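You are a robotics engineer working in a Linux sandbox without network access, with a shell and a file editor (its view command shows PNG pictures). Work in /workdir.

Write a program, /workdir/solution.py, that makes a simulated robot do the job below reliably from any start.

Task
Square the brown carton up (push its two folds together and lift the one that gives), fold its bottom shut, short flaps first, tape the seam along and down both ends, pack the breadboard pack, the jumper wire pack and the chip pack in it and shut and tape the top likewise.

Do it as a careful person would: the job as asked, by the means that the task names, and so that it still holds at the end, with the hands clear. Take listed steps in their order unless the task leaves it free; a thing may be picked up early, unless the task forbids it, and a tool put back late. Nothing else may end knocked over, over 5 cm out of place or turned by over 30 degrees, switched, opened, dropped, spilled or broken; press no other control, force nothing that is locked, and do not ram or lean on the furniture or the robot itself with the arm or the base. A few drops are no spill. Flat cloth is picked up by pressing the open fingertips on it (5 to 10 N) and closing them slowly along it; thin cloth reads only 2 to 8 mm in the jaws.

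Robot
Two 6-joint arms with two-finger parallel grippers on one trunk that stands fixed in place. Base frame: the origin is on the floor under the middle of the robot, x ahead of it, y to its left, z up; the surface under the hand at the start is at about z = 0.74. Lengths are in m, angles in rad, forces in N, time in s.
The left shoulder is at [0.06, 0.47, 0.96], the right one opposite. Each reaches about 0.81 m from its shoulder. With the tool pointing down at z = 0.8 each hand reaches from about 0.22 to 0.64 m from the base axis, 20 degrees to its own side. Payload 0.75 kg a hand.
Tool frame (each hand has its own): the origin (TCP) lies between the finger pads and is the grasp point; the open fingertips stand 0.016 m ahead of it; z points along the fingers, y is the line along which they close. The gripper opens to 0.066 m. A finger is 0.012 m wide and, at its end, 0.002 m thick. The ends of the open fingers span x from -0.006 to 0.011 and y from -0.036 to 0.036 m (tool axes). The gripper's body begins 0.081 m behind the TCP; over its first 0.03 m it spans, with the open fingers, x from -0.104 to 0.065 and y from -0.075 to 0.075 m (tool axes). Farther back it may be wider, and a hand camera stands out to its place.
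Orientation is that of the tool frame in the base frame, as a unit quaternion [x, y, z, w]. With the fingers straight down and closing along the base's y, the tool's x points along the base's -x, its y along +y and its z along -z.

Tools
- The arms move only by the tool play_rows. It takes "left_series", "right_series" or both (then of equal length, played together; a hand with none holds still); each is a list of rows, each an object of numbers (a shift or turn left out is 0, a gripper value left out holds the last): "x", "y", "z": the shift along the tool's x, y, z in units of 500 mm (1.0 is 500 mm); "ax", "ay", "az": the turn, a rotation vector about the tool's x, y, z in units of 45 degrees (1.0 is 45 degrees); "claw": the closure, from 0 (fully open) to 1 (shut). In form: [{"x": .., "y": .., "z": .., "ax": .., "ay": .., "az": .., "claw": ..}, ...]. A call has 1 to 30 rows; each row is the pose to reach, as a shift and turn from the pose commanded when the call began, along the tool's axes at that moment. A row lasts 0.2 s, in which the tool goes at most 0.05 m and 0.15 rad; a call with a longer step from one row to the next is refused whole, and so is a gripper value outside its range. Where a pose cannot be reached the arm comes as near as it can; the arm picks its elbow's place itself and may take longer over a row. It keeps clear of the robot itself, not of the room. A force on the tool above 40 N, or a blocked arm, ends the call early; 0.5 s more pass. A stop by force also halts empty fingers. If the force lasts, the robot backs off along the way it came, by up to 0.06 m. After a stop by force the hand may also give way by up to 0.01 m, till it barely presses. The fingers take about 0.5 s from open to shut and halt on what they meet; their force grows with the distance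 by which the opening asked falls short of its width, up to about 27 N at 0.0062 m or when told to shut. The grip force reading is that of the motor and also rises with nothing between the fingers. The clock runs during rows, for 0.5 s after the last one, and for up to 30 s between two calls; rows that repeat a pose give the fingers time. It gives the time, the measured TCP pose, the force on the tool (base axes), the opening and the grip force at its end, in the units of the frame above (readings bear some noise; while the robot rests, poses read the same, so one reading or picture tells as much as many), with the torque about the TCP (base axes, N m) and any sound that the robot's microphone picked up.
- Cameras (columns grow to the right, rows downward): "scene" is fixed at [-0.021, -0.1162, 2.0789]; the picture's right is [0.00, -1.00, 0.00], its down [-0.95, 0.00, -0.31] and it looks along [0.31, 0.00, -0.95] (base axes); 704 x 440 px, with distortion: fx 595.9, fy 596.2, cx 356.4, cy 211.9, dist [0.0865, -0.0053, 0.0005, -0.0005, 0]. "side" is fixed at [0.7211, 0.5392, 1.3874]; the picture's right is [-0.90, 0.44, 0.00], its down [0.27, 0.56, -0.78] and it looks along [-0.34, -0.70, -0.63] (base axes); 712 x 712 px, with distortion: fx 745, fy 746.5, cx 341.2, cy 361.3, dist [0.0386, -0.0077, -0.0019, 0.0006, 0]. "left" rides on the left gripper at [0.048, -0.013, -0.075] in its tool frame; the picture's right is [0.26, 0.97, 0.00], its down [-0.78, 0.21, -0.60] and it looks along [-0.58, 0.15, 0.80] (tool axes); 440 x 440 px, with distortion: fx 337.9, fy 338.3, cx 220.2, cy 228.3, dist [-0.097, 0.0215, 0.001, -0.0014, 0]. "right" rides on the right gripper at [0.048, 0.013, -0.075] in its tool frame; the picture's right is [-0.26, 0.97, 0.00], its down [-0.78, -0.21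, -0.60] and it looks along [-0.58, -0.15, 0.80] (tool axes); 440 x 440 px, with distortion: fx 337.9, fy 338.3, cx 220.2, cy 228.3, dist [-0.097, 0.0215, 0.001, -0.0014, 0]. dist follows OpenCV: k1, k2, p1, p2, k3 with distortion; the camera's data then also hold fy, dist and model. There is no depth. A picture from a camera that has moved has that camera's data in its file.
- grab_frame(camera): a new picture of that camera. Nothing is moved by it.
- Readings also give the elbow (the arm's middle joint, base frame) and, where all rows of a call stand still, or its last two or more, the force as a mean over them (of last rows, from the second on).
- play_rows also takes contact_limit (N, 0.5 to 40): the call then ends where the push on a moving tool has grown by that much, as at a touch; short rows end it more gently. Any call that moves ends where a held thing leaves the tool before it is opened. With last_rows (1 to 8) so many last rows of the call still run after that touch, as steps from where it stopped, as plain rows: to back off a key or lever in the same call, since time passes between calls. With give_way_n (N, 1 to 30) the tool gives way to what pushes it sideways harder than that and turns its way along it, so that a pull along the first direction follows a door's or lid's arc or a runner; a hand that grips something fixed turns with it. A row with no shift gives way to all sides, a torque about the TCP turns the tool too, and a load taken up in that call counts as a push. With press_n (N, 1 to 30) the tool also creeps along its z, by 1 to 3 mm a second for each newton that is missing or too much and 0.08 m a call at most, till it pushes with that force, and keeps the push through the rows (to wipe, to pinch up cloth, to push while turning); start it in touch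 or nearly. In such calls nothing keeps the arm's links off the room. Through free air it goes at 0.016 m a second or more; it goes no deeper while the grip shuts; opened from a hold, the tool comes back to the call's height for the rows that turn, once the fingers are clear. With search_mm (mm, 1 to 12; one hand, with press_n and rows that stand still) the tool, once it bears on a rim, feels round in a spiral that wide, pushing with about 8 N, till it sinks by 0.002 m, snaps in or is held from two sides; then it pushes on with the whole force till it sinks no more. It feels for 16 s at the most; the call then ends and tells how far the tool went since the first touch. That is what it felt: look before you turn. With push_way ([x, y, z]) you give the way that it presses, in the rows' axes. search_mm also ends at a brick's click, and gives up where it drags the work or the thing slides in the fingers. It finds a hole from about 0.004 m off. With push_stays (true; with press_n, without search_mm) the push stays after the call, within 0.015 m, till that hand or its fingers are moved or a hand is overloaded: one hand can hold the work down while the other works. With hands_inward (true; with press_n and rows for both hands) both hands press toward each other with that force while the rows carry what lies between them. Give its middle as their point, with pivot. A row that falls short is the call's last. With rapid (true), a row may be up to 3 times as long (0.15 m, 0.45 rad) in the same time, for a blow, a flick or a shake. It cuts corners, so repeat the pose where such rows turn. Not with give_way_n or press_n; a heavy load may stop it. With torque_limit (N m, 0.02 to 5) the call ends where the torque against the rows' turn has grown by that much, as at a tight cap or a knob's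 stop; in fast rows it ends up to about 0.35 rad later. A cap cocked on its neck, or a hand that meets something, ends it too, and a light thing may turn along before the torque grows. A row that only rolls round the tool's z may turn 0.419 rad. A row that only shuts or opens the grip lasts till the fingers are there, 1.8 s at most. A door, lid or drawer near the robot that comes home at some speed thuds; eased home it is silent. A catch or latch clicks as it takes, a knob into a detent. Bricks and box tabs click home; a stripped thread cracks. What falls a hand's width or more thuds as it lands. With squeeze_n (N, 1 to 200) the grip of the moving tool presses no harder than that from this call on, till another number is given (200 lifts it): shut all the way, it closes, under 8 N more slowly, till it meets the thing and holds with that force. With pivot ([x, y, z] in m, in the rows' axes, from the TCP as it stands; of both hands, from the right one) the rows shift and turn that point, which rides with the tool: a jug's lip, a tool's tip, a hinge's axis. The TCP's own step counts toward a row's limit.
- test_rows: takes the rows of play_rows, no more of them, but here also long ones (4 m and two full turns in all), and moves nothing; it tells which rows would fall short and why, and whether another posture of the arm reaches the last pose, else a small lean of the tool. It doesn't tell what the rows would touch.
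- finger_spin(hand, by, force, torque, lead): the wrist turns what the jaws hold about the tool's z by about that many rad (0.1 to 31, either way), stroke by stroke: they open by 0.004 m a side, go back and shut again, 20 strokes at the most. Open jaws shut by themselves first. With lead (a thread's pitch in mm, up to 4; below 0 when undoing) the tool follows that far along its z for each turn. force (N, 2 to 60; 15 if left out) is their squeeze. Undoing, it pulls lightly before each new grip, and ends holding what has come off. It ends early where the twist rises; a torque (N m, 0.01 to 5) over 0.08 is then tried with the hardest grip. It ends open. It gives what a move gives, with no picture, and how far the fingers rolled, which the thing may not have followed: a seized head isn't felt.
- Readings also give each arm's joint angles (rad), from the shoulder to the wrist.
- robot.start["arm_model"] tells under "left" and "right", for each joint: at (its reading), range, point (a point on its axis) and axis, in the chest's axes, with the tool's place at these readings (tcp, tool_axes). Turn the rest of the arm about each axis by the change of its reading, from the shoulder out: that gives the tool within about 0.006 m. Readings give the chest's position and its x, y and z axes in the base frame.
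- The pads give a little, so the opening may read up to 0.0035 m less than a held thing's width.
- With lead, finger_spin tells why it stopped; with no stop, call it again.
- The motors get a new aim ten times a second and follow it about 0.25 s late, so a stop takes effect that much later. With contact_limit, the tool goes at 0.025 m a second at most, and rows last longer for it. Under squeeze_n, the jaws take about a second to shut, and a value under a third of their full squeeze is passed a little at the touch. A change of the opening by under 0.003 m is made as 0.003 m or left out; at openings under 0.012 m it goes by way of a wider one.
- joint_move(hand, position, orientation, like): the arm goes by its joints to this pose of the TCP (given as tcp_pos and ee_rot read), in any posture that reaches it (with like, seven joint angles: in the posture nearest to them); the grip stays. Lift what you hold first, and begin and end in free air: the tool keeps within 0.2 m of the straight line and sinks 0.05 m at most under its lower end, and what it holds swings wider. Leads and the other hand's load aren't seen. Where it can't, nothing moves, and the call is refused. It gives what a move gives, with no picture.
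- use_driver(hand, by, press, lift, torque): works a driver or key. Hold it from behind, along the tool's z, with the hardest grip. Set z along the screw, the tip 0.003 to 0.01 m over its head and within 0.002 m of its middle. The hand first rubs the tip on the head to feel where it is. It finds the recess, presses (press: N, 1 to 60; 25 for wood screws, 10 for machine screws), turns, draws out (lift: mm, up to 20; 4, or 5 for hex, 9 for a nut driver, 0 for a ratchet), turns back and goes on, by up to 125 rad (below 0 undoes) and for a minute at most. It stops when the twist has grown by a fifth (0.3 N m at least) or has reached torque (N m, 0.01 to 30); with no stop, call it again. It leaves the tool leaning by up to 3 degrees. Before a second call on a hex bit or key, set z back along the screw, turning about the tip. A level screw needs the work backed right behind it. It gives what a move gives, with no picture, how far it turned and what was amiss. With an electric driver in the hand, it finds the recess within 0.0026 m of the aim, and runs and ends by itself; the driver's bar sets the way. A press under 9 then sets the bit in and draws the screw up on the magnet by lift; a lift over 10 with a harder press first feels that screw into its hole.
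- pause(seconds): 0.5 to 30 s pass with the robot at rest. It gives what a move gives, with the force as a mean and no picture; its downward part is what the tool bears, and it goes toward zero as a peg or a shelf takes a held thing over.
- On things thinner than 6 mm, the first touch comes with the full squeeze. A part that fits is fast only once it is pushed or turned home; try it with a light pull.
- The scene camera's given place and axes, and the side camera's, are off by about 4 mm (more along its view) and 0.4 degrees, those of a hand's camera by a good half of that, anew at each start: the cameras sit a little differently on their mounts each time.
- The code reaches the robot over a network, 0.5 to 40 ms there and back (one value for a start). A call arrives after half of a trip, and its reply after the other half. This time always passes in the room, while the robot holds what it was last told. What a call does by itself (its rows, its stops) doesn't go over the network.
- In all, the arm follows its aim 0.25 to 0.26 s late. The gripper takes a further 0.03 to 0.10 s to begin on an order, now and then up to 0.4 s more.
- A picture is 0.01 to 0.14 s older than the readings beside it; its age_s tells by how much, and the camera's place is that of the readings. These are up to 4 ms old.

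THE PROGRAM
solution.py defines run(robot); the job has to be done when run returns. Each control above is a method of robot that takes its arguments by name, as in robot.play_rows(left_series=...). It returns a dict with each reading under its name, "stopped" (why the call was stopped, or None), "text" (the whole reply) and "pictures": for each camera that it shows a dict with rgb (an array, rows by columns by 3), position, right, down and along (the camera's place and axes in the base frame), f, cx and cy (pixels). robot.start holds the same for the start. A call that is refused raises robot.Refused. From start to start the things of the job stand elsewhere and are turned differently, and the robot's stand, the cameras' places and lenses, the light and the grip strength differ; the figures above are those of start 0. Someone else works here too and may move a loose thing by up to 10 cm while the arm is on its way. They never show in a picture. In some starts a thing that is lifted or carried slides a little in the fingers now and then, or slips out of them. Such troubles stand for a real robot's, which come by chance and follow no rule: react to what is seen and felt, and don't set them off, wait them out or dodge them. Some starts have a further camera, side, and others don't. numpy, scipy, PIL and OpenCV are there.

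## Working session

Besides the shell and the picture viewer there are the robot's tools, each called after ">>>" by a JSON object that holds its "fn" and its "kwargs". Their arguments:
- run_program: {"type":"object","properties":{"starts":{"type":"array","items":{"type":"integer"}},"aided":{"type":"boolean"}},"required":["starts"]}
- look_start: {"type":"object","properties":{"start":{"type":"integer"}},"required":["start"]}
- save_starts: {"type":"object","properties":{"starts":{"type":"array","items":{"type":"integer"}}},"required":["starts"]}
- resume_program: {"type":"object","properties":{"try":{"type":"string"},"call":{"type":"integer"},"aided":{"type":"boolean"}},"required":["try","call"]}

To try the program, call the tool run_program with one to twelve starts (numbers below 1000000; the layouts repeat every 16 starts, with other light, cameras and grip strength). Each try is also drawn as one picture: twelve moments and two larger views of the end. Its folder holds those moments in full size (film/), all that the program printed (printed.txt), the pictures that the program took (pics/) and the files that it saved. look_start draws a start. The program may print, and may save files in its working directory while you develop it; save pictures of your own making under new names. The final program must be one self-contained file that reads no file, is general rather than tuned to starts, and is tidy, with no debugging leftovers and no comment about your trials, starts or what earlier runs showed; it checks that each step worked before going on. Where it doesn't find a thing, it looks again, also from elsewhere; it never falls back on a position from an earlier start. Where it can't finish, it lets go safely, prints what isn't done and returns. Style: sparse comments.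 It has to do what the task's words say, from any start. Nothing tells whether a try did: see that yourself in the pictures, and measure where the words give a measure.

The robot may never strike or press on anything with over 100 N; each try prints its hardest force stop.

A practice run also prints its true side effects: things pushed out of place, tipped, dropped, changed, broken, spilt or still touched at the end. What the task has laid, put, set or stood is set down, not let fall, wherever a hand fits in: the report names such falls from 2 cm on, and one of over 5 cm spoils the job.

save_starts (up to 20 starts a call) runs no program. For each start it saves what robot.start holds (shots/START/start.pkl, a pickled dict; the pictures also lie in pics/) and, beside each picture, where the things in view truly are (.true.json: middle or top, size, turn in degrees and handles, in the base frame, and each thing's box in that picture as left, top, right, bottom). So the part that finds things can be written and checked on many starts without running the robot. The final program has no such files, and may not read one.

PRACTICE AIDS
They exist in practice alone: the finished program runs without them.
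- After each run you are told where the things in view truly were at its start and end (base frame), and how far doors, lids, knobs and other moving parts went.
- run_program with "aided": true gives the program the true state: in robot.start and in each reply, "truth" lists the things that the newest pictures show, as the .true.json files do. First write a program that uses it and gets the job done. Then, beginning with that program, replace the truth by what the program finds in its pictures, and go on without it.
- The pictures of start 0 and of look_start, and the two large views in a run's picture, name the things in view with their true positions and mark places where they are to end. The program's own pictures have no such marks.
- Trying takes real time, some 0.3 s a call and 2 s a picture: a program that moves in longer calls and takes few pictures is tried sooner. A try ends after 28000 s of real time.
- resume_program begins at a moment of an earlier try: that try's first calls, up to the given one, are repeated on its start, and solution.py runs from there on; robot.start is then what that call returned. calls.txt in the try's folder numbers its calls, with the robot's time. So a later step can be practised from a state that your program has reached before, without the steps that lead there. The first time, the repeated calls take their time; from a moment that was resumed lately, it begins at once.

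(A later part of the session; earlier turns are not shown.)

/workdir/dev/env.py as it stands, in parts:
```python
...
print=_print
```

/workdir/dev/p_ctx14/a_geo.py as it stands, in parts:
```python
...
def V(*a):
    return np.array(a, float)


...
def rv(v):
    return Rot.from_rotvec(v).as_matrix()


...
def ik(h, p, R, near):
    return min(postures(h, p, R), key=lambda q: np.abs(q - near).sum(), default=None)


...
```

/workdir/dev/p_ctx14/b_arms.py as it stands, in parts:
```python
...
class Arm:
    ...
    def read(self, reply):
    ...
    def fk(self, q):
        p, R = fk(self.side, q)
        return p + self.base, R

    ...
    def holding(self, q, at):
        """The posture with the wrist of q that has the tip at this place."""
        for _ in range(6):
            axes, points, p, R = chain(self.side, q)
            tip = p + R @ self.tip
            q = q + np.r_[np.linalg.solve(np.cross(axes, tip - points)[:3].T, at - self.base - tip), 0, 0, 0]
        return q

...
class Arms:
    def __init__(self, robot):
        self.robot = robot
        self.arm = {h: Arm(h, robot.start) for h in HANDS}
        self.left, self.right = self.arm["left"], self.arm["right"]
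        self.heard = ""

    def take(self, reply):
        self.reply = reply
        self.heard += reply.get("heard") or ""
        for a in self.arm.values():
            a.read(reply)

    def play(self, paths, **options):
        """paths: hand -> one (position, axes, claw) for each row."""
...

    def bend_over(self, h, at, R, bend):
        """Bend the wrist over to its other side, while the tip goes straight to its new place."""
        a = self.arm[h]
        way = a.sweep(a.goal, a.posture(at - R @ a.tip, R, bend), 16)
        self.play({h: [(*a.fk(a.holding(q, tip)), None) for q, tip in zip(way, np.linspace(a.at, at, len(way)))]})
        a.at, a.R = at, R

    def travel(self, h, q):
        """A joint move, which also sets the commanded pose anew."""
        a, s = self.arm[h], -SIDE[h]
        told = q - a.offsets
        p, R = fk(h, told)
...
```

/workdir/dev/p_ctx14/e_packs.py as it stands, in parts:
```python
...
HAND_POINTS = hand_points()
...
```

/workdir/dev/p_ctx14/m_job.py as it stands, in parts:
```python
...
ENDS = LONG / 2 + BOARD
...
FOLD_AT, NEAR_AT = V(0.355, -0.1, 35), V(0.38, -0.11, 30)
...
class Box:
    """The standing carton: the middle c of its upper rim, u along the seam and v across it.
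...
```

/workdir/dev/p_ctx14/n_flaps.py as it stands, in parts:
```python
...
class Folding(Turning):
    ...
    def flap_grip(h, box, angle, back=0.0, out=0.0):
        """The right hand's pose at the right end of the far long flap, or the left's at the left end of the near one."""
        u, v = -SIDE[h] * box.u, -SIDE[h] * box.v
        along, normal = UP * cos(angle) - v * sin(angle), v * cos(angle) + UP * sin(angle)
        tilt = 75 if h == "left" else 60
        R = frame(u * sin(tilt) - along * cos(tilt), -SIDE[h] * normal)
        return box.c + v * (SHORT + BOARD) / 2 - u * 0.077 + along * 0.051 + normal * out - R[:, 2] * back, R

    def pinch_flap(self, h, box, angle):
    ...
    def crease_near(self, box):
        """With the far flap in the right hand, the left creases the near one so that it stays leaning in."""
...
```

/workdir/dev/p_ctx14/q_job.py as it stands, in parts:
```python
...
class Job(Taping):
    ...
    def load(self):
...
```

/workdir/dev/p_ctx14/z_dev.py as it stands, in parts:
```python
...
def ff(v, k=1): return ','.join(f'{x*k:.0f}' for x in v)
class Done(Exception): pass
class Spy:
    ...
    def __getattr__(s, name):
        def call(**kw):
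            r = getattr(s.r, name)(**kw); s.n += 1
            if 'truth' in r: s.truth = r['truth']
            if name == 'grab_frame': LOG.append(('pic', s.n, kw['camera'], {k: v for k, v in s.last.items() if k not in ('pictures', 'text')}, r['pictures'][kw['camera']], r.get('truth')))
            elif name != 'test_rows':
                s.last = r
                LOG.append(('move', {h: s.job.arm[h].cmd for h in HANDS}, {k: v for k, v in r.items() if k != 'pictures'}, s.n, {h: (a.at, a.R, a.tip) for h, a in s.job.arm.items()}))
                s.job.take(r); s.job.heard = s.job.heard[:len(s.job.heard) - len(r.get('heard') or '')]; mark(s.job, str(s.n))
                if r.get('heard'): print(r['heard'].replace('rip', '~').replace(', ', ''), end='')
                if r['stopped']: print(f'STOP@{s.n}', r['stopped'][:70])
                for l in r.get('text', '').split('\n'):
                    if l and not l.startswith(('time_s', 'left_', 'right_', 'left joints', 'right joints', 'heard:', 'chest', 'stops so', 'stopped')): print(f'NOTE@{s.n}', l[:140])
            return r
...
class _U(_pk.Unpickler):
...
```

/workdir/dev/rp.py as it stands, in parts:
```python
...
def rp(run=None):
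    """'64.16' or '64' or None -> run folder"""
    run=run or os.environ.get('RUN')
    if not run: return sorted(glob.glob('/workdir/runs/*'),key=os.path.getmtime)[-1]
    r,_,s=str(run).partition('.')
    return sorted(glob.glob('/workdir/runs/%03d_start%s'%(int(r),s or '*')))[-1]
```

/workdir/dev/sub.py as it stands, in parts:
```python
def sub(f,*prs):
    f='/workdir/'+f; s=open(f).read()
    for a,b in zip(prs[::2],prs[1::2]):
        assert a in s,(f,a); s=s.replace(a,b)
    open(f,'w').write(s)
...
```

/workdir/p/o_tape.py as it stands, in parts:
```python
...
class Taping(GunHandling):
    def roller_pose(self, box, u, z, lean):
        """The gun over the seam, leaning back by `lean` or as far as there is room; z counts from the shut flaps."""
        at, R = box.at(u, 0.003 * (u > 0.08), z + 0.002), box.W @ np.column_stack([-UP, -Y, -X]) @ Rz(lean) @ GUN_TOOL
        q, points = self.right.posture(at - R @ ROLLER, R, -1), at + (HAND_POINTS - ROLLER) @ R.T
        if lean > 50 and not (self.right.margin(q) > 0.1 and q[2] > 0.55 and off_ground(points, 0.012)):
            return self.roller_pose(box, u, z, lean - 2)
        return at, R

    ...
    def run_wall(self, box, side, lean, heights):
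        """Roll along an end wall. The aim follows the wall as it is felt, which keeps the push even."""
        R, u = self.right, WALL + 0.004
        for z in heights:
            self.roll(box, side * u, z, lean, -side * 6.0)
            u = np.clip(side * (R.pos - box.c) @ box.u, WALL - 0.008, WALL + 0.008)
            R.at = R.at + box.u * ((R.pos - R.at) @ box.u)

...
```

```bash
cd /workdir && grep -n "!!\|NOTE\|STOP" runs/085_start37/dev.txt runs/085_start38/dev.txt | cut -c1-260; cat p/n_flaps.py
```

```text
runs/085_start37/dev.txt:110:NOTE@650 right hand out of reach, approached as far as the arm can: row 11 (row 11: the arm can't take that pose from this posture; short by 0.007 m 
runs/085_start37/dev.txt:112:!!@650 a move was stopped: out of reach [('seal', 1785), ('end_strip', 1666), ('bend_over', 395)]
runs/085_start37/dev.txt:113:snapNOTE@657 right hand out of reach, approached as far as the arm can: row 5 (row 5: joint 4 at its end (1 is at the shoulder); short by 0.025 m and 0.1
runs/085_start37/dev.txt:114:!!@657 a move was stopped: out of reach [('retreat', 1911), ('retreat', 1708), ('swing', 389)]
runs/085_start38/dev.txt:49:STOP@320 stopped in row 1 (right hand): the held thing left the tool; the comma
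runs/085_start38/dev.txt:51:!!@320 a move was stopped: stopped in row 1 (right hand): the held thing left [('seal', 1785), ('end_strip', 1683), ('return_gun', 1518)]
runs/085_start38/dev.txt:55:thudSTOP@362 stopped in row 19 (right hand): the held thing left the tool; the comm
runs/085_start38/dev.txt:57:!!@362 a move was stopped: stopped in row 19 (right hand): the held thing lef [('start_strip', 1656), ('swing', 389)]
runs/085_start38/dev.txt:176:STOP@873 stopped in row 6 (left hand): the arm was blocked; the commanded pose 
runs/085_start38/dev.txt:178:!!@873 a move was stopped: stopped in row 6 (left hand): the arm was blocked; [('seal', 1778), ('fold_long', 1397), ('crease_near', 1378)]
runs/085_start38/dev.txt:182:!!@902 the flap is not in the fingers [('seal', 1778), ('fold_long', 1397), ('crease_near', 1376), ('pinch_flap', 1354)]


# Folding the flaps

class Folding(Turning):
    def fold_short(self, box):
        """Crease both short flaps far in, so that they stay down."""
        at = lambda h, r, angle: box.at(SIDE[h] * (LONG / 2 - r * sin(angle)), 0, r * cos(angle) - 0.005)
        for a in self.arm.values():
            a.use(V(0, 0, 0.012))
        self.swing({h: (at(h, 0.06, -35) + UP * 0.08, box.W @ leaning(h, 25), 1) for h in HANDS})
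        self.unmoved(box)
        self.steer({h: (at(h, 0.06, -25),) for h in HANDS})
        self.steer({h: (at(h, 0.055, -10),) for h in HANDS})
        for angle in range(10, 141, 20):
            k = np.clip((angle - 50) / 70, 0, 1)
            self.steer({h: (at(h, 0.052 - 0.017 * k, angle - 4), box.W @ leaning(h, 25 - 5 * k)) for h in HANDS}, step=0.01)
            if angle < 90 and (self.right.push - self.left.push) @ box.u > 32:
                raise Trouble("the short flaps are jammed")
        self.go({h: (a.at + UP * 0.12 + SIDE[h] * box.u * 0.02, box.W @ leaning(h, 25)) for h, a in self.arm.items()})
        self.rest()

    @staticmethod
    def flap_grip(h, box, angle, back=0.0, out=0.0):
        """The right hand's pose at the right end of the far long flap, or the left's at the left end of the near one."""
        u, v = -SIDE[h] * box.u, -SIDE[h] * box.v
        along, normal = UP * cos(angle) - v * sin(angle), v * cos(angle) + UP * sin(angle)
        tilt = 75 if h == "left" else 60
        R = frame(u * sin(tilt) - along * cos(tilt), -SIDE[h] * normal)
        return box.c + v * (SHORT + BOARD) / 2 - u * 0.077 + along * 0.051 + normal * out - R[:, 2] * back, R

    def pinch_flap(self, h, box, angle):
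        self.arm[h].use(np.zeros(3))
        self.swing({h: (*self.flap_grip(h, box, angle, 0.07), 0)}, bend=-SIDE[h])
        if h == "right":
            self.unmoved(box)
        self.steer({h: self.flap_grip(h, box, angle)})
        self.steer({h: (None, None, 1)}, hold=4)
        if not 0.001 < self.arm[h].width < 0.006:
            raise Trouble("the flap is not in the fingers")

    def draw(self, found, box, angle):
        """With the far long flap in its fingers, the right hand draws the carton to `box`."""
        way = [found.toward(box, part) for part in (0.25, 0.5, 0.75, 1)]
        self.go({"right": [(p + UP * 0.002, R) for p, R in (self.flap_grip("right", step, angle) for step in way)]}, 0.01)
        self.steer({"right": self.flap_grip("right", box, angle)})
        return box

    def pass_short(self, box):
        """The left hand keeps the short flaps down till the far long flap has come over them."""
        L, u, W = self.left, box.u, box.W
        L.use(V(0, -0.0345, 0.015))
        self.swing({"left": (box.at(0.073, 0, 0.13), W @ leaning("left", 32), 0)})
        self.steer({"left": [(box.at(0.003, 0, 0.076),), (box.at(-0.047, 0.015, 0.061),)], "right": ()})
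        self.steer({"left": [(box.at(-0.047, 0.015, -0.003), W @ leaning("left", 25)), (box.at(-0.047, -0.004, -0.005),)]}, step=0.008)
        for angle in (20, 40):
            self.steer({"right": self.flap_grip("right", box, angle)}, step=0.012)
        self.go({"left": [(L.at + UP * 0.06 + u * 0.01, W @ leaning("left", 32)), (L.at + UP * 0.13 + u * 0.1,)]}, 0.015)

    def crease_near(self, box):
        """With the far flap in the right hand, the left creases the near one so that it stays leaning in."""
        self.pinch_flap("left", box, 0)
        for angle in (25, 50, 72):
            self.steer({"left": self.flap_grip("left", box, angle)}, step=0.012)
        self.creased.add("near")
        self.go({"left": self.flap_grip("left", box, 42)}, 0.02)
        self.go({"left": (None, None, 0.5)}, hold=3)
        self.go({"left": self.flap_grip("left", box, 42, 0.08)}, 0.02)

    def fold_long(self, box, goal):
        """The right hand folds the far long flap and the left the near one.
        The carton is drawn to `goal`, where the left hand goes on holding both."""
        L = self.left
        self.creased &= {flap for flap, angle in zip(("far", "near"), box.flaps[::2]) if angle > 18}
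        self.pinch_flap("right", box, 44 * ("far" in self.creased))
        if "far" not in self.creased:
            box = self.draw(box, Box(box.end, *FOLD_AT), 0)
            self.pass_short(box)
        self.steer({"right": [self.flap_grip("right", box, angle) for angle in (54, 70)]}, step=0.012)
        self.creased.add("far")
        if "near" not in self.creased:
            box = self.draw(box, Box(box.end, *NEAR_AT), 70)
            self.crease_near(box)
        box = self.draw(box, goal, 70)
        near = lambda angle: box.at(0.04, 0.037 * sin(angle) - SHORT / 2 - BOARD * cos(angle), 0.001 + 0.037 * cos(angle) + BOARD * sin(angle))
        L.use(V(0.011, -0.0335, 0.016))
        self.swing({"left": (near(34) + UP * 0.06, box.W @ leaning("left", 42) @ Rz(90), 0)})
        self.steer({"left": (near(34) + UP * 0.01,)})
        for angle in (50, 72):
            self.steer({"left": (near(angle),)}, brace={"left": -UP * (angle - 40) / 3}, step=0.008)
        self.go({"right": (*self.flap_grip("right", box, 70, 0, 0.004), 0.7)}, hold=3)
        self.go({"right": self.flap_grip("right", box, 70, 0.08, 0.006)}, 0.015)
        self.hold_down(near(90))
        self.rest(["right"])

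    def hold_down(self, *pose):
        self.steer({"left": pose}, {"left": -UP * 16}, step=0.008, by_force=False)
        self.settle(["left"], 0.003, {"left": -UP * 22})
```

```bash
cd /workdir && sed -i 's/-side \* 6.0)/-side * 5.5)/' p/o_tape.py && sed -n 100,116p runs/085_start37/dev.txt | cut -c1-200; RUN=85.37 python3 dev/jq.py right 647 660; cat dev/jq.py; python3 - <<'E'
import pickle
L=pickle.load(open('/workdir/runs/085_start37/log.pkl','rb')) if 0 else None
E
grep -n "^650\|^ *650" runs/085_start37/calls.txt | cut -c1-300; sed -n 1,60p p/a_geo.py | grep -n "RANGE\|def margin\|def posture\|def ik" 
```

```text
[top] 342,-138 y37 s90 90,90,90,90 T..........#... err 3,1,1 <@627> bbf=90 btf=90 fbf=90 ftf=90 lbf=90 ltf=90 lw=88 rbf=90 rtf=90 | 395,-94,792 y-54 t90 
<gun@630> ('523,-407', 'y29 s1') 
roller -1,-0,1
<-141,-47,-52@643> ro 3,-135,-36 sl -0,-0,-0 e 6,6,12 P -0,1,3 w18 | -3,1,0 36
<-124,-47,-52@644> ro -3,-120,-44 sl -1,-0,-1 e 1,3,1 P -2,2,6 w18 | -3,1,0 36
~<-120,-46,-52@645> ro -3,-116,-46 sl -1,0,0 e -1,5,1 P -2,7,5 w18 | -3,1,0 36
<-119,-34,-52@646> ro -6,-115,-37 sl -1,-0,-0 e -3,4,-2 P -0,4,7 w18 | -3,1,0 36
<-119,-20,-52@647> ro -3,-116,-19 sl -0,-0,-0 e 1,4,2 P -0,3,7 w18 | -3,1,0 36
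<-119,-6,-52@648> ro -1,-115,-4 sl -1,0,-0 e 2,4,3 P -2,4,6 w18 | -3,1,0 36
<-116,24,-28@649> ro -1,-118,24 sl -0,-0,0 e 1,-1,1 P -3,3,5 w18 | -3,1,0 36
NOTE@650 right hand out of reach, approached as far as the arm can: row 11 (row 11: the arm can't take that pose from this posture; short by 0.007 m 
Trying again: a move was stopped: out of reach.
!!@650 a move was stopped: out of reach [('seal', 1785), ('end_strip', 1666), ('bend_over', 395)]
snapNOTE@657 right hand out of reach, approached as far as the arm can: row 5 (row 5: joint 4 at its end (1 is at the shoulder); short by 0.025 m and 0.1
!!@657 a move was stopped: out of reach [('retreat', 1911), ('retreat', 1708), ('swing', 389)]
    47,80,35,81:1891 92,90,90,90:2108 47,75,-21,75:2759 14,70,-17,70:2977 n747 0.90
[top] 336,-120 y37 s91 47,80,35,81 T..........#..# err 2,2,-0 <@678> btf=53 ftf=52 ltf=89 lw=88 rbf=90 rtf=89 | 389,-77,792 y-53 t90 
647 [ 0.514 -0.364  0.907] q [-0.17  0.46  1.92  1.41  1.14  1.92] cmd [-0.15  0.41  1.91  1.42  1.16  1.97] el [ 0.24 -0.5   1.2 ] w 0.0218 []
648 [ 0.515 -0.365  0.923] q [-0.17  0.42  1.92  1.4   1.15  1.96] cmd [-0.16  0.37  1.91  1.41  1.16  2.01] el [ 0.23 -0.5   1.21] w 0.0218 []
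649 [ 0.481 -0.329  1.018] q [ 0.01 -0.01  2.05  1.21  0.82  2.04] cmd [ 0.01 -0.05  2.04  1.2   0.82  2.06] el [ 0.12 -0.47  1.26] w 0.0218 []
650 [ 0.378 -0.271  1.051] q [ 0.55 -0.46  2.46  2.01  0.01  1.09] cmd [ 0.92 -0.24  2.09  2.25 -0.58  0.71] el [-0.01 -0.51  1.25] w 0.0218 ["right hand out of reach, approached as far as the arm can: row 11 (row 11: the arm can't take that pose from this posture; short by 0.007 m and 0.035 rad)"]
651 [ 0.342 -0.286  1.086] q [ 0.6  -0.68  2.5   2.85 -0.1   0.25] cmd [ 0.54 -0.68  2.51  0.3   0.11  2.8 ] el [-0.06 -0.55  1.23] w 0.0218 []
652 [ 0.342 -0.287  1.086] q [ 0.58 -0.68  2.5   3.01 -0.1   0.05] cmd [ 0.59 -0.67  2.5   2.85 -0.1   0.25] el [-0.06 -0.55  1.23] w 0.0218 []
653 [ 0.342 -0.287  1.086] q [ 0.58 -0.68  2.5   3.01 -0.1   0.04] cmd [ 0.59 -0.67  2.5   2.85 -0.1   0.25] el [-0.06 -0.55  1.23] w 0.0218 []
654 [ 0.342 -0.287  1.085] q [ 0.58 -0.68  2.5   3.01 -0.1   0.04] cmd [ 0.59 -0.67  2.5   2.85 -0.1   0.25] el [-0.06 -0.55  1.23] w 0.0218 []
655 [ 0.342 -0.288  1.085] q [ 0.58 -0.68  2.5   3.01 -0.1   0.04] cmd [ 0.59 -0.67  2.5   2.85 -0.1   0.25] el [-0.06 -0.55  1.23] w 0.0218 []
656 [ 0.342 -0.287  1.085] q [ 0.58 -0.68  2.51  3.01 -0.1   0.04] cmd [ 0.59 -0.67  2.5   2.85 -0.1   0.25] el [-0.06 -0.55  1.23] w 0.0218 []
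657 [ 0.359 -0.303  1.109] q [ 0.52 -0.68  2.48  2.97 -0.05 -0.2 ] cmd [ 0.03 -0.53  2.18  0.26  0.83 -0.41] el [-0.06 -0.54  1.23] w 0.0218 ['right hand out of reach, approached as far as the arm can: row 5 (row 5: joint 4 at its end (1 is at the shoulder); short by 0.025 m and 0.14 rad)']
658 [ 0.359 -0.303  1.11 ] q [ 0.52 -0.68  2.47  2.97 -0.05 -0.2 ] cmd [ 0.52 -0.68  2.48  2.97 -0.05 -0.2 ] el [-0.06 -0.54  1.23] w 0.0218 []
659 [ 0.359 -0.302  1.11 ] q [ 0.52 -0.68  2.47  2.97 -0.05 -0.2 ] cmd [ 0.52 -0.68  2.48  2.97 -0.05 -0.2 ] el [-0.06 -0.54  1.23] w 0.0218 []
660 [ 0.381 -0.424  1.077] q [ 0.02 -0.53  2.17  0.26  0.84 -0.43] cmd [ 0.03 -0.53  2.18  0.26  0.83 -0.41] el [-0.04 -0.47  1.25] w 0.0218 []
import sys; sys.path.insert(0,'/workdir/dev')
from util import *
exec(open('/workdir/dev/rp.py').read()); R=rp()
h=sys.argv[1]
for e in pickle.load(open(R+'/log.pkl','rb')):
    if e[0]!='move' or not int(sys.argv[2])<=e[3]<=int(sys.argv[3]): continue
    _,cmd,r,n,aim=e
    q=joints_of(r,h); qc=ik(h,*cmd[h],q)
    print(n,np.round(r[h+'_tcp_pos'],3),'q',np.round(q,2),'cmd',None if qc is None else np.round(qc,2),'el',np.round(r[h+'_elbow'],2),'w',r[h+'_width'], [l[:260] for l in r['text'].split('\n') if 'reach' in l or 'stopped' in l])
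650:650 954.9 s play_rows
```

```bash
cd /workdir && cat dev/env.py; cat > dev/t1.py <<'E'
exec(open('/workdir/dev/pv.py').read())
import re,glob
def rows_of(a,n):
    M=pickle.load(open(rp(a)+'/marks.pkl','rb')); J=Job.__new__(Job); J.__dict__.update(_U(io.BytesIO(M[str(n)][1])).load())
    class Rb:
        def play_rows(s,**k): s.rows=k['right_series']; raise Done()
    J.robot=Rb(); p0,R0=J.right.cmd; q=J.right.goal-J.right.offsets; box=J.carton
    try: Job.bend_over(J,"right", *J.roller_pose(box, 0.004 - ENDS, 0.026, 20), -1)
    except Done: pass
    out=[]
    for r in J.robot.rows:
        p=p0+R0@V(r['x'],r['y'],r['z'])*.5; R=R0@rv(V(r['ax'],r['ay'],r['az'])*math.pi/4)
        q2=ik('right',p,R,q); q=q if q2 is None else q2; out.append(q)
    return np.array(out)
for a,n in (('85.37',649),('85.37',724),('85.42',652)):
    Q=rows_of(a,n); k=np.argmin(abs(Q[:,4])); print(a,n,len(Q),k+1); print(np.round(Q[max(k-3,0):k+4],3))
E
python3 dev/t1.py; grep -n "def ik" -A22 p/a_geo.py
```

```text
from scipy.optimize import least_squares
import glob,os
exec(''.join(open(f).read() for f in sorted(glob.glob('/workdir/p/*.py'))))
print=_print
85.37 649 18 9
[[ 0.322 -0.447  2.425  1.601  0.292  1.55 ]
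 [ 0.394 -0.475  2.444  1.665  0.204  1.466]
 [ 0.467 -0.492  2.451  1.73   0.117  1.382]
 [ 0.514 -0.498  2.452  1.795  0.064  1.298]
 [ 0.516 -0.498  2.452  1.795  0.064  1.298]
 [ 0.613 -0.476  2.416  1.792 -0.066  1.295]
 [ 0.62  -0.474  2.414  1.858 -0.066  1.213]]
85.37 724 18 9
[[ 0.338 -0.463  2.434  1.6    0.287  1.553]
 [ 0.411 -0.491  2.453  1.665  0.198  1.468]
 [ 0.485 -0.507  2.46   1.729  0.11   1.384]
 [ 0.527 -0.513  2.461  1.794  0.064  1.301]
 [ 0.529 -0.513  2.461  1.794  0.064  1.301]
 [ 0.627 -0.49   2.425  1.792 -0.066  1.298]
 [ 0.635 -0.489  2.423  1.858 -0.067  1.216]]
85.42 652 18 10
[[ 0.33  -0.472  2.447  1.758  0.263  1.337]
 [ 0.403 -0.492  2.458  1.829  0.175  1.245]
 [ 0.477 -0.502  2.45   1.899  0.087  1.154]
 [ 0.496 -0.502  2.437  1.899  0.065  1.154]
 [ 0.592 -0.476  2.414  1.897 -0.066  1.15 ]
 [ 0.599 -0.476  2.411  1.969 -0.065  1.062]
 [ 0.622 -0.471  2.401  2.041 -0.089  0.973]]
125:def ik(h, p, R, near):
126-    return min(postures(h, p, R), key=lambda q: np.abs(q - near).sum(), default=None)
127-
128-
129-def posture(h, p, R, bend=1):
130-    """The joint angles for a pose, with the wrist bent to the given side."""
131-    return next((q for q in postures(h, p, R) if q[4] * bend > 0), None)
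132-
133-
134-def margin(q):
135-    return -9.0 if q is None else float(min((q - LIMITS[:, 0]).min(), (LIMITS[:, 1] - q).min()))
136-
137-
```

```bash
cd /workdir && python3 - <<'E'
exec(open('dev/sub.py').read())
sub('p/b_arms.py','def bend_over(self, h, at, R, bend):','def bend_over(self, h, at, R, bend, tries=3):',
'''        self.play({h: [(*a.fk(a.holding(q, tip)), None) for q, tip in zip(way, np.linspace(a.at, at, len(way)))]})
''','''        try:
            self.play({h: [(*a.fk(a.holding(q, tip)), None) for q, tip in zip(way, np.linspace(a.at, at, len(way)))]})
        except Trouble:
            if self.reply["stopped"] or tries == 1:
                raise
            self.bend_over(h, at, R, bend, tries - 1)
''','        self.heard = ""\n','','        self.heard += reply.get("heard") or ""\n','')
sub('p/z_dev.py',"s.job.heard = s.job.heard[:len(s.job.heard) - len(r.get('heard') or '')]; ","")
E
sed -n 170,190p runs/085_start38/dev.txt | cut -c1-200; RUN=85.38 python3 dev/lg.py rlc 856 875 | cut -c1-220
```

```text
    1,1,1,4:1758 1,70,1,4:2059 1,1,1,70:2091 1,80,1,80:2386 n691 0.91
[top] 375,8 y-3 s88 1,1,1,4 T..#.......#..# err 1,-1,-1 <@832> bbf=90 lbf=90 lw=88 | 446,9,792 y-92 t89 
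== short2 833
    1,80,1,80:1768 1,75,1,75:1771 1,70,1,70:1773 1,70,1,3:1915 n680 0.92
[top] 371,7 y-4 s85 1,80,1,80 T..........#..# err 2,1,0 <@852> bbf=90 lbf=90 ltf=58 lw=88 rtf=69 | 441,4,792 y-94 t89 
== close2 852
STOP@873 stopped in row 6 (left hand): the arm was blocked; the commanded pose 
Trying again: a move was stopped: stopped in row 6 (left hand): the arm was blocked; the commanded pose is now the measured one.
!!@873 a move was stopped: stopped in row 6 (left hand): the arm was blocked; [('seal', 1778), ('fold_long', 1397), ('crease_near', 1378)]
    39,80,29,80:1679 39,75,21,81:1860 91,90,65,90:2102 16,70,9,70:2383 n616 0.92
[top] 383,-121 y20 s87 39,80,29,80 T..........#..# err 1,-1,-0 <@892> btf=30 ftf=40 ltf=88 lw=88 rbf=90 rtf=88 | 449,-92,792 y-70 t89 
Trying again: the flap is not in the fingers.
!!@902 the flap is not in the fingers [('seal', 1778), ('fold_long', 1397), ('crease_near', 1376), ('pinch_flap', 1354)]
    33,80,29,80:1663 33,74,29,81:1665 88,90,84,90:2096 19,74,15,76:2194 n667 0.96
[top] 385,-152 y30 s87 33,80,29,80 T..........#..# err 1,-2,0 <@919> bbf=89 btf=28 ftf=35 ltf=88 lw=88 rbf=90 rtf=88 | 445,-112,792 y-60 t89 
    90,90,90,90:635 33,80,36,80:804 33,75,-3,75:1139 2,70,-3,70:1263 n519 1.00
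[top] 331,-128 y38 s90 90,90,90,90 T..........#... err -2,2,0 <@953> bbf=90 btf=90 fbf=89 ftf=90 lbf=90 ltf=90 lw=88 rbf=90 rtf=90 | 388,-83,793 y-52 t90 
<gun@956> ('540,-401', 'y22 s1') 
roller -0,-0,-8
<-141,-47,-52@969> ro 6,-138,-40 sl -0,2,0 e 6,4,11 P -1,-1,3 w18 | 2,-2,1 38
<-124,-47,-52@970> ro -1,-123,-49 sl -1,2,0 e 0,2,2 P -2,3,6 w18 | 2,-2,1 38
856 |l 238,262,1066 e -2,-8,6 r -3,-4,3 P -2,2,-2 w66 |r 438,-76,889 e 1,-1,-5 r -1,-3,1 P 2,3,-1 w2 |442,4,792 y-94 t89 bbf=90 fbf=89 lbf=90 ltf=58 lw=88 rbf=90 rtf=69 
857 |l 238,262,1066 e -2,-8,6 r -3,-4,3 P -1,1,-0 w66 |r 458,-120,890 e -1,2,-5 r 2,-2,1 P 4,1,-1 w2 |412,-55,794 y-55 t90 bbf=90 fbf=89 lbf=90 ltf=58 lw=88 rbf=90 rtf=69 
858 |l 238,262,1066 e -2,-8,6 r -3,-4,3 P -1,1,-1 w66 |r 459,-121,890 e 1,1,-4 r 2,-3,1 P 4,0,-1 w2 |413,-57,793 y-55 t89 bbf=90 fbf=89 lbf=90 ltf=58 lw=88 rbf=90 rtf=69 
859 |l 305,-49,991 e -8,-8,18 r -4,-1,2 P 1,-2,1 w66 |r 459,-121,890 e 1,1,-4 r 2,-3,1 P 3,-0,-1 w2 |413,-57,793 y-55 t89 bbf=90 fbf=89 lbf=90 ltf=58 lw=88 rbf=90 rtf=69 
860 |l 393,-141,917 e -1,-11,13 r -4,-1,2 P 2,-3,1 w66 |r 459,-122,889 e 1,0,-4 r 2,-3,1 P -3,-3,-3 w2 |413,-57,793 y-55 t89 bbf=90 fbf=89 lbf=90 ltf=58 lw=88 rbf=90 rtf=69 
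861 |l 394,-148,855 e 15,-7,18 r -4,-2,4 P -1,-4,-3 w66 |r 455,-118,889 e -3,4,-5 r 2,-3,2 P -0,-3,-2 w2 |409,-54,792 y-55 t89 bbf=90 fbf=89 lbf=90 ltf=88 lw=88 rbf=90 rtf=82 
862 |l 389,-151,855 e 10,-10,18 r -4,-2,3 P -1,-1,-3 w66 |r 442,-127,889 e -2,5,-1 r 1,-1,1 P -2,-3,-3 w2 |407,-55,795 y-55 t91 bbf=90 fbf=89 ftf=16 lbf=90 ltf=88 lw=88 rbf=90 rtf=83 
863 |l 382,-155,855 e 3,-14,18 r -4,-2,2 P 0,-0,-2 w66 |r 430,-136,881 e -1,5,-0 r 1,-3,1 P 0,-4,-3 w3 |407,-55,795 y-55 t91 bbf=90 fbf=89 ftf=36 lbf=90 ltf=89 lw=88 rbf=90 rtf=83 
864 |l 316,-70,974 e -5,-11,7 r -3,-1,2 P -1,4,1 w66 |r 434,-140,881 e 2,0,-0 r 1,-3,0 P -0,-2,-2 w2 |412,-58,795 y-56 t91 bbf=90 fbf=89 ftf=37 lbf=90 ltf=88 lw=88 rbf=90 rtf=82 
865 |l 316,-69,974 e -5,-11,7 r -3,-1,2 P -2,4,0 w66 |r 423,-150,860 e 5,-1,-0 r 1,-5,0 P 1,-2,-8 w2 |413,-60,794 y-56 t91 bbf=90 fbf=89 ftf=70 lbf=90 ltf=89 lw=88 rbf=90 rtf=87 
866 |l 316,-69,974 e -5,-10,7 r -3,-1,2 P -2,3,0 w66 |r 441,-166,859 e 2,-1,-3 r 0,-4,0 P -1,-2,-4 w2 |438,-75,794 y-60 t90 bbf=90 fbf=89 ftf=70 lbf=90 ltf=89 lw=88 rbf=90 rtf=87 
867 |l 316,-69,975 e -5,-10,7 r -3,-1,2 P -1,4,1 w66 |r 442,-166,859 e 2,-1,-1 r 0,-4,0 P 1,-2,-6 w2 |438,-75,794 y-60 t90 bbf=90 fbf=89 ftf=70 lbf=90 ltf=89 lw=88 rbf=90 rtf=87 
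868 |l 239,-27,932 e -7,-6,20 r -5,-0,1 P -0,0,-1 w66 |r 442,-166,859 e 3,-1,-1 r 0,-4,0 P -0,-2,-7 w2 |439,-75,794 y-61 t90 bbf=90 fbf=89 ftf=70 lbf=90 ltf=89 lw=88 rbf=90 rtf=87 
869 |l 267,-86,911 e -12,-7,17 r -4,0,0 P 0,-3,-1 w66 |r 442,-166,859 e 3,-1,-1 r 0,-4,0 P -0,-2,-7 w2 |439,-75,794 y-61 t90 bbf=90 fbf=89 ftf=70 lbf=90 ltf=89 lw=88 rbf=90 rtf=87 
870 |l 267,-88,910 e -12,-8,17 r -4,1,-0 P 2,-1,-1 w2 |r 442,-166,859 e 3,-1,-1 r 0,-4,-0 P -2,-1,-7 w2 |439,-75,794 y-61 t90 bbf=90 fbf=89 ftf=70 lbf=90 ltf=89 lw=88 rbf=90 rtf=87 
871 |l 282,-78,906 e -16,-10,17 r -3,-1,-1 P -0,4,-1 w2 |r 443,-166,859 e 4,-1,-1 r 0,-4,-0 P -1,-5,-7 w2 |440,-75,793 y-61 t90 bbf=90 btf=21 fbf=89 ftf=70 lbf=90 ltf=89 lw=88 rbf=90 rtf=88 
872 |l 297,-68,891 e -16,-8,16 r -4,1,-1 P 2,-0,-2 w2 |r 443,-166,859 e 3,-1,-1 r 0,-4,-0 P -1,-3,-6 w2 |440,-75,793 y-61 t90 bbf=89 btf=48 fbf=89 ftf=70 lbf=90 ltf=89 lw=88 rbf=90 rtf=88 
873 |l 302,-67,887 e -19,-12,29 r -1,-12,-2 P 1,-0,-1 w4 |r 446,-170,858 e 6,-5,-2 r -0,-5,-1 P 2,0,-6 w2 |443,-80,792 y-61 t89 bbf=89 btf=51 fbf=89 ftf=71 lbf=90 ltf=89 lw=88 rbf=90 rtf=94 stopped in row 6 (left hand): 
874 |l 302,-67,887 e -16,-3,9 r -3,1,-1 P 1,-1,-4 w4 |r 448,-168,871 e 4,1,8 r 0,-5,-0 P 2,-0,-5 w28 |443,-80,792 y-61 t89 bbf=89 btf=52 fbf=89 ftf=70 lbf=90 ltf=89 lw=88 rbf=90 rtf=88 
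875 |l 301,-68,887 e -18,-4,9 r -4,3,-2 P 0,1,0 w3 |r 450,-211,870 e 4,2,0 r 0,-5,-0 P -3,-2,0 w28 |438,-89,792 y-65 t88 bbf=89 btf=55 fbf=89 ftf=50 lbf=90 ltf=88 lw=88 rbf=90 rtf=89 
```

```bash
cd /workdir && RUN=85.38 python3 dev/jq.py left 868 874 | cut -c1-170; RUN=85.38 python3 dev/jq.py left 899 904 | cut -c1-170; sed -n 2p runs/085_start38/dev.txt; RUN=85.38 python3 dev/lg.py rlc 893 903 | cut -c1-200; grep -n "LIMITS" p/a_geo.py | head -2;  grep -n "HAND_POINTS =" -A2 p/*.py
```

```text
868 [ 0.239 -0.027  0.932] q [-1.33  0.38  2.16 -0.39 -0.82  0.18] cmd [-1.34  0.39  2.17 -0.39 -0.82  0.17] el [0.1  0.31 1.22] w 0.0659 []
869 [ 0.267 -0.086  0.911] q [-1.3   0.56  1.89 -0.38 -0.7   0.21] cmd [-1.29  0.58  1.88 -0.36 -0.7   0.19] el [0.12 0.27 1.18] w 0.0659 []
870 [ 0.267 -0.088  0.91 ] q [-1.29  0.56  1.88 -0.35 -0.7   0.18] cmd [-1.28  0.58  1.88 -0.36 -0.7   0.18] el [0.12 0.27 1.18] w 0.0023 []
871 [ 0.282 -0.078  0.906] q [-1.19  0.57  1.92 -0.01 -0.73 -0.45] cmd [-1.18  0.58  1.93 -0.02 -0.74 -0.49] el [0.14 0.27 1.18] w 0.0023 []
872 [ 0.297 -0.068  0.891] q [-1.1   0.64  1.92  0.22 -0.88 -1.05] cmd [-1.09  0.65  1.93  0.22 -0.89 -1.08] el [0.16 0.27 1.17] w 0.0023 []
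873 [ 0.302 -0.067  0.887] q [-1.05  0.72  1.89  0.32 -1.05 -1.23] cmd [-1.04  0.75  1.89  0.31 -1.07 -1.49] el [0.18 0.26 1.15] w 0.0035 ['stopped in row 6 (left hand): 
874 [ 0.302 -0.067  0.887] q [-1.05  0.72  1.89  0.32 -1.05 -1.21] cmd [-1.05  0.72  1.89  0.32 -1.05 -1.23] el [0.18 0.26 1.15] w 0.0035 []
899 [0.238 0.263 1.06 ] q [-0.88 -0.32  1.91  0.02  1.5  -0.93] cmd [-0.87 -0.34  1.9   0.02  1.51 -0.93] el [0.04 0.5  1.26] w 0.0655 []
900 [ 0.238 -0.024  0.922] q [-1.33  0.39  2.17 -0.4  -0.8   0.18] cmd [-1.34  0.39  2.17 -0.39 -0.82  0.17] el [0.1  0.31 1.22] w 0.0655 []
901 [ 0.255 -0.088  0.903] q [-1.31  0.58  1.9  -0.35 -0.72  0.19] cmd [-1.29  0.58  1.88 -0.35 -0.72  0.19] el [0.12 0.26 1.18] w 0.0651 []
902 [ 0.277 -0.083  0.903] q [-1.28  0.58  1.88 -0.37 -0.72  0.19] cmd [-1.27  0.58  1.87 -0.37 -0.72  0.19] el [0.12 0.26 1.18] w 0.0 []
903 [ 0.277 -0.083  0.903] q [-1.28  0.58  1.88 -0.37 -0.72  0.19] cmd [-1.27  0.58  1.87 -0.37 -0.72  0.19] el [0.12 0.26 1.18] w 0.0 []
904 [ 0.277 -0.083  0.903] q [-1.28  0.58  1.88 -0.37 -0.72  0.19] cmd [-1.27  0.58  1.87 -0.37 -0.72  0.19] el [0.12 0.26 1.18] w 0.0 []
cal 0,-0,-0,-1,3,3 0,-1,0,-0,1,4
893 |l 238,263,1060 e -2,-7,0 r -2,-3,3 P -0,2,-0 w66 |r 442,-248,900 e 1,-2,-5 r -1,-4,1 P 2,1,-1 w66 |449,-92,792 y-70 t89 bbf=89 btf=30 fbf=89 ftf=40 lbf=90 ltf=88 rbf=90 rtf=88 
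895 |l 238,263,1060 e -2,-7,0 r -2,-3,3 P -1,1,-0 w66 |r 445,-182,880 e 1,-1,1 r -0,-3,0 P 2,1,-1 w66 |449,-92,792 y-70 t89 bbf=89 btf=30 fbf=89 ftf=40 lbf=90 ltf=88 lw=88 rbf=90 rtf=88 
896 |l 238,263,1060 e -2,-7,0 r -2,-3,3 P -1,2,-0 w66 |r 447,-181,878 e 3,-1,-1 r -0,-4,0 P 3,0,-3 w2 |450,-91,792 y-70 t89 bbf=89 btf=29 fbf=89 ftf=45 lbf=90 ltf=88 lw=88 rbf=90 rtf=88 
897 |l 238,263,1060 e -2,-7,-0 r -2,-3,3 P -1,2,-0 w66 |r 436,-185,858 e 4,-0,-2 r -1,-4,-1 P -1,0,-6 w2 |450,-91,792 y-70 t89 bbf=89 btf=29 fbf=89 ftf=72 lbf=90 ltf=89 lw=88 rbf=90 rtf=88 
898 |l 238,263,1060 e -2,-7,-0 r -2,-3,3 P -2,2,-0 w66 |r 446,-169,859 e 7,-5,-3 r -0,-3,-1 P 3,2,-6 w2 |445,-75,792 y-61 t89 bbf=89 btf=29 fbf=89 ftf=71 lbf=90 ltf=89 lw=88 rbf=90 rtf=88 
899 |l 238,263,1060 e -2,-7,-0 r -2,-3,3 P -2,1,-1 w66 |r 446,-169,859 e 7,-4,-1 r 0,-4,-1 P 2,2,-8 w2 |444,-74,792 y-60 t89 bbf=89 btf=29 fbf=89 ftf=72 lbf=90 ltf=89 lw=88 rbf=90 rtf=88 
900 |l 238,-24,922 e -8,-3,10 r -3,1,1 P -0,-0,-1 w66 |r 446,-169,859 e 7,-4,-1 r 0,-4,-1 P -1,3,-7 w2 |444,-74,792 y-60 t89 bbf=89 btf=29 fbf=89 ftf=72 lbf=90 ltf=89 lw=88 rbf=90 rtf=88 
901 |l 255,-88,903 e -24,-9,10 r -4,0,-1 P 10,-14,-5 w65 |r 456,-181,859 e 17,-17,-1 r 0,-5,-2 P -4,9,-7 w3 |439,-87,793 y-50 t89 bbf=89 btf=43 fbf=89 ftf=72 lbf=90 ltf=89 lw=88 rbf=90 rtf=88 
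902 |l 277,-83,903 e -2,-4,9 r -4,0,1 P 1,-2,-1 w0 |r 445,-167,859 e 6,-3,-1 r 0,-6,-0 P -0,3,-8 w3 |422,-75,793 y-46 t89 bbf=89 btf=30 fbf=89 ftf=71 lbf=90 ltf=89 lw=88 rbf=90 rtf=88 
903 |l 277,-83,903 e -2,-4,9 r -4,0,1 P 1,-2,-2 w0 |r 449,-166,872 e 5,1,8 r 1,-4,0 P 3,2,-9 w28 |422,-75,792 y-46 t89 bbf=89 btf=30 fbf=89 ftf=50 lbf=90 ltf=88 lw=88 rbf=90 rtf=88 
86:LIMITS = np.array([[-3.05, 3.05], [-1.81, 1.22], [0.04, 3.1], [-3.05, 3.05], [-1.83, 2.19], [-3.05, 3.05]])
135:    return -9.0 if q is None else float(min((q - LIMITS[:, 0]).min(), (LIMITS[:, 1] - q).min()))
p/e_packs.py:15:HAND_POINTS = hand_points()
p/e_packs.py-16-CARRY_HEIGHT, HOVER, HANDY = 0.89, V(0.02, 0, -0.075), V(0.46, 0.12)
p/e_packs.py-17-
```

```bash
cd /workdir && sed -n 1,16p p/e_packs.py; cat > dev/t1.py <<'E'
exec(open('/workdir/dev/pv.py').read())
def st(a,n):
    M=pickle.load(open(rp(a)+'/marks.pkl','rb')); J=Job.__new__(Job); J.__dict__.update(_U(io.BytesIO(M[str(n)][1])).load()); return J
for n in (871,872,873):
    J=st('85.38',n); L=J.left; P=L.tcp+HAND_POINTS@L.axes.T
    print(n,ff(L.tcp,1e3),'aim',ff(L.at,1e3),'lowest',[ff(p,1e3) for p in P[np.argsort(P[:,2])[:6]]])
b=Box('top',*NEAR_AT)
for a in (50,60,72):
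    p,R=Job.flap_grip('left',b,a); P=p+HAND_POINTS@R.T; print(a,ff(p,1e3),[ff(q,1e3) for q in P[np.argsort(P[:,2])[:6]]], np.round(R,2).tolist())
E
python3 dev/t1.py; grep -n "PLATFORM" p/*.py | head
```

```text
# Handling the packs

def hand_points():
    """Points of the open hand, in tool axes: fingers, crossbar, housing, camera stalk and wrist."""
    boxes = [((0.002, s * (0.0345 + 0.15 * d), 0.016 - d), (0.017 + 0.6 * d, 0.003 + 0.3 * d, 0))
             for s in (1, -1) for d in np.arange(0, 0.07, 0.01)]
    boxes += [((0, 0, -0.093), (0.06, 0.15, 0.03)), ((-0.07, 0, -0.12), (0.076, 0.05, 0.043)),
              ((0.048, 0, -0.08), (0.034, 0.045, 0.018)), ((0, 0, -0.16), (0.07, 0.07, 0.1))]
    return np.vstack([V(*middle) + np.array(list(product(np.linspace(-0.5, 0.5, 2 + 5 * (size[2] > 0)), repeat=3))) * size
                      for middle, size in boxes])


HAND_POINTS = hand_points()
CARRY_HEIGHT, HOVER, HANDY = 0.89, V(0.02, 0, -0.075), V(0.46, 0.12)
871 294,-73,897 aim 298,-68,889 lowest ['256,3,847', '254,6,848', '253,9,848', '252,11,849', '251,14,850', '250,-0,850']
872 312,-63,882 aim 313,-60,875 lowest ['307,30,819', '305,35,820', '304,40,821', '302,44,821', '301,49,822', '299,54,823']
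873 318,-63,878 aim 321,-55,858 lowest ['310,20,803', '309,25,803', '308,30,804', '306,35,804', '305,39,804', '304,44,805']
50 313,-60,875 ['307,33,812', '306,38,813', '304,42,814', '303,47,815', '301,52,816', '300,56,816'] [[-0.77, 0.56, 0.31], [-0.15, 0.32, -0.94], [-0.62, -0.77, -0.17]]
60 318,-57,868 ['302,30,799', '300,35,799', '299,39,800', '298,44,801', '296,49,801', '295,53,802'] [[-0.85, 0.43, 0.29], [-0.19, 0.25, -0.95], [-0.48, -0.87, -0.13]]
72 321,-55,858 ['293,24,784', '291,29,785', '290,34,785', '289,39,785', '287,44,786', '286,48,786'] [[-0.92, 0.27, 0.27], [-0.24, 0.15, -0.96], [-0.3, -0.95, -0.08]]
p/a_geo.py:15:TABLE, BENCH, PLATFORM = 0.74, 0.8, 0.83
p/e_packs.py:66:        floor = np.where(x < 0.195, PLATFORM + 0.01, np.where(y > 0.23, BENCH, pack.ground))
p/o_tape.py:14:    return (points[:, 2] > np.where(points[:, 0] < 0.195, PLATFORM, TABLE) + room).all()
```

```bash
cd /workdir && python3 - <<'E'
exec(open('dev/sub.py').read())
sub('p/n_flaps.py','def crease_near(self, box):','def crease_near(self, box, leaning_in):','self.pinch_flap("left", box, 0)','self.pinch_flap("left", box, leaning_in)',
'''        L = self.left
        self.creased &= {flap for flap, angle in zip(("far", "near"), box.flaps[::2]) if angle > 18}
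        self.pinch_flap("right", box, 44 * ("far" in self.creased))
''','''        L, found = self.left, dict(zip(("far", "near"), np.clip(box.flaps[::2], 0, 30)))
        self.creased &= {flap for flap, angle in found.items() if angle > 18}
        self.pinch_flap("right", box, 44 if "far" in self.creased else found["far"])
''','self.crease_near(box)','self.crease_near(box, found["near"])')
E
grep -v "^[~a-z]*<-\?[0-9]*,-\?[0-9]*,\|^    \|^Trying" runs/085_start40/dev.txt | sed -n '/== close/,$p' | cut -c1-175 | head -90
```

```text
== close 225
[bottom] 348,-140 y36 s93 90,90,90,90 T.............. err -0,-1,-0 <@263> bbf=90 btf=4 fbf=90 lbf=90 lw=88 rbf=90 | 289,-180,861 y-54 t90 
<gun@269> ('449,-444', 'y10 s1') true 414,-461,769 y10 t0 err 1,-1
roller 1,0,-9
[bottom] 347,-142 y36 s94 90,90,90,90 T############.. err 0,0,-0 <@343> bbf=90 fbf=90 lbf=90 lw=88 rbf=90 | 287,-183,861 y-54 t90 
<gun@354> ('451,-445', 'y10 s1') true 416,-462,769 y10 t0 err 1,-1
roller 0,-0,-16
STOP@371 stopped in row 6 (right hand): the held thing left the tool; the comma
!!@371 a move was stopped: stopped in row 6 (right hand): the held thing left [('start_strip', 1658), ('roll', 1611)]
<gun@382> ('561,-368', 'y129 s1') true 591,-393,769 y129 t0 err 2,4
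moved 392
<gun@398> ('459,-461', 'y10 s1') true 424,-477,769 y10 t0 err 0,-1
thudSTOP@412 stopped in row 18 (right hand): the held thing left the tool; the comm
!!@412 a move was stopped: stopped in row 18 (right hand): the held thing lef [('start_strip', 1656), ('swing', 389)]
<gun@422> ('622,-408', 'y-88 s-1') 
moved 432
<gun@435> ('468,-458', 'y7 s-1') true 428,-455,767 y7 t176 err 2,4
moved 444
<gun@454> ('448,-451', 'y24 s-1') true 411,-459,767 y25 t176 err -1,4
turned 465
<gun@471> ('425,-406', 'y24 s1') true 394,-431,769 y24 t0 err 2,-0
STOP@484 stopped in row 23 (right hand): the held thing left the tool; the comm
!!@484 a move was stopped: stopped in row 23 (right hand): the held thing lef [('start_strip', 1656), ('swing', 389)]
<gun@495> ('533,-466', 'y162 s-1') true 564,-488,767 y161 t176 err 1,-1
moved 505
<gun@511> ('462,-457', 'y9 s-1') true 423,-455,767 y10 t176 err 0,3
moved 520
<gun@530> ('450,-452', 'y23 s-1') true 412,-459,767 y25 t176 err -1,3
STOP@536 stopped in row 4 (right hand): the held thing left the tool; the comma
!!@536 a move was stopped: stopped in row 4 (right hand): the held thing left [('start_strip', 1655), ('take_gun', 1493), ('lay_out_gun', 1485), ('turn_gun', 1558), ('swing', 
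<gun@544> ('518,-434', 'y94 s1') true 529,-470,769 y94 t0 err 3,1
moved 553
<gun@559> ('460,-459', 'y11 s1') true 425,-476,769 y10 t0 err 1,-1
roller 8,0,-3
[bottom] 349,-141 y36 s94 89,90,90,90 T############.. err 1,0,-0 <@637> bbf=90 fbf=89 lbf=90 lw=88 rbf=90 | 289,-182,861 y-54 t90 
<gun@648> ('456,-445', 'y10 s1') true 421,-462,769 y9 t0 err 1,-1
roller 5,0,-8
snapthudSTOP@671 stopped in row 14 (right hand): the held thing left the tool; the comm
!!@671 a move was stopped: stopped in row 14 (right hand): the held thing lef [('seal', 1785), ('end_strip', 1665), ('roll', 1611)]
[bottom] 349,-142 y36 s94 90,90,90,90 T############.. err 1,-1,-0 <@690> bbf=90 fbf=89 lbf=90 lw=88 rbf=90 | 288,-182,861 y-54 t90 
<gun@706> None 
<gun@717> None 
nudged 754
<gun@765> None 
<gun@776> None 
nudged 814
<gun@817> ('455,-435', 'y123 s-1') true 467,-471,767 y123 t176 err -1,-1
moved 827
<gun@833> ('462,-457', 'y9 s-1') true 422,-456,767 y10 t176 err 2,4
moved 842
<gun@852> ('448,-451', 'y23 s-1') true 411,-459,767 y25 t176 err -1,4
thudSTOP@858 stopped in row 22 (right hand): the held thing left the tool; the comm
!!@858 a move was stopped: stopped in row 22 (right hand): the held thing lef [('start_strip', 1655), ('take_gun', 1493), ('lay_out_gun', 1485), ('turn_gun', 1558), ('swing', 
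<gun@866> ('389,-295', 'y-144 s1') true 412,-266,769 y-144 t0 err -0,2
nudged 885
moved 885
<gun@895> ('389,-295', 'y-144 s1') true 412,-266,769 y-144 t0 err -1,2
nudged 914
moved 914
<gun@917> ('389,-294', 'y-144 s1') true 412,-266,769 y-144 t0 err -1,2
nudged 936
moved 936
<gun@939> ('389,-294', 'y-144 s1') true 412,-266,769 y-144 t0 err -0,2
nudged 958
moved 958
<gun@961> ('389,-294', 'y-144 s1') true 412,-266,769 y-144 t0 err -1,2
nudged 980
moved 980
<gun@983> ('389,-295', 'y-144 s1') true 412,-266,769 y-144 t0 err -1,2
nudged 1002
moved 1002
<gun@1005> ('389,-295', 'y-144 s1') true 412,-266,769 y-144 t0 err -1,2
nudged 1024
moved 1024
<gun@1027> ('389,-295', 'y-144 s1') true 412,-266,769 y-144 t0 err -1,2
nudged 1046
moved 1046
<gun@1049> ('389,-295', 'y-144 s1') true 412,-266,769 y-144 t0 err -1,2
nudged 1068
moved 1068
!!@1068 the tape gun does not lie as it should [('start_strip', 1655), ('take_gun', 1493), ('lay_out_gun', 1490)]
<gun@1076> ('389,-295', 'y-144 s1') true 412,-266,769 y-144 t0 err -1,2
nudged 1095
moved 1095
<gun@1102> ('389,-295', 'y-144 s1') true 412,-267,769 y-144 t0 err -0,3
nudged 1121
moved 1121
<gun@1124> ('389,-295', 'y-144 s1') true 412,-267,769 y-144 t0 err -0,3
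nudged 1143
moved 1143
```

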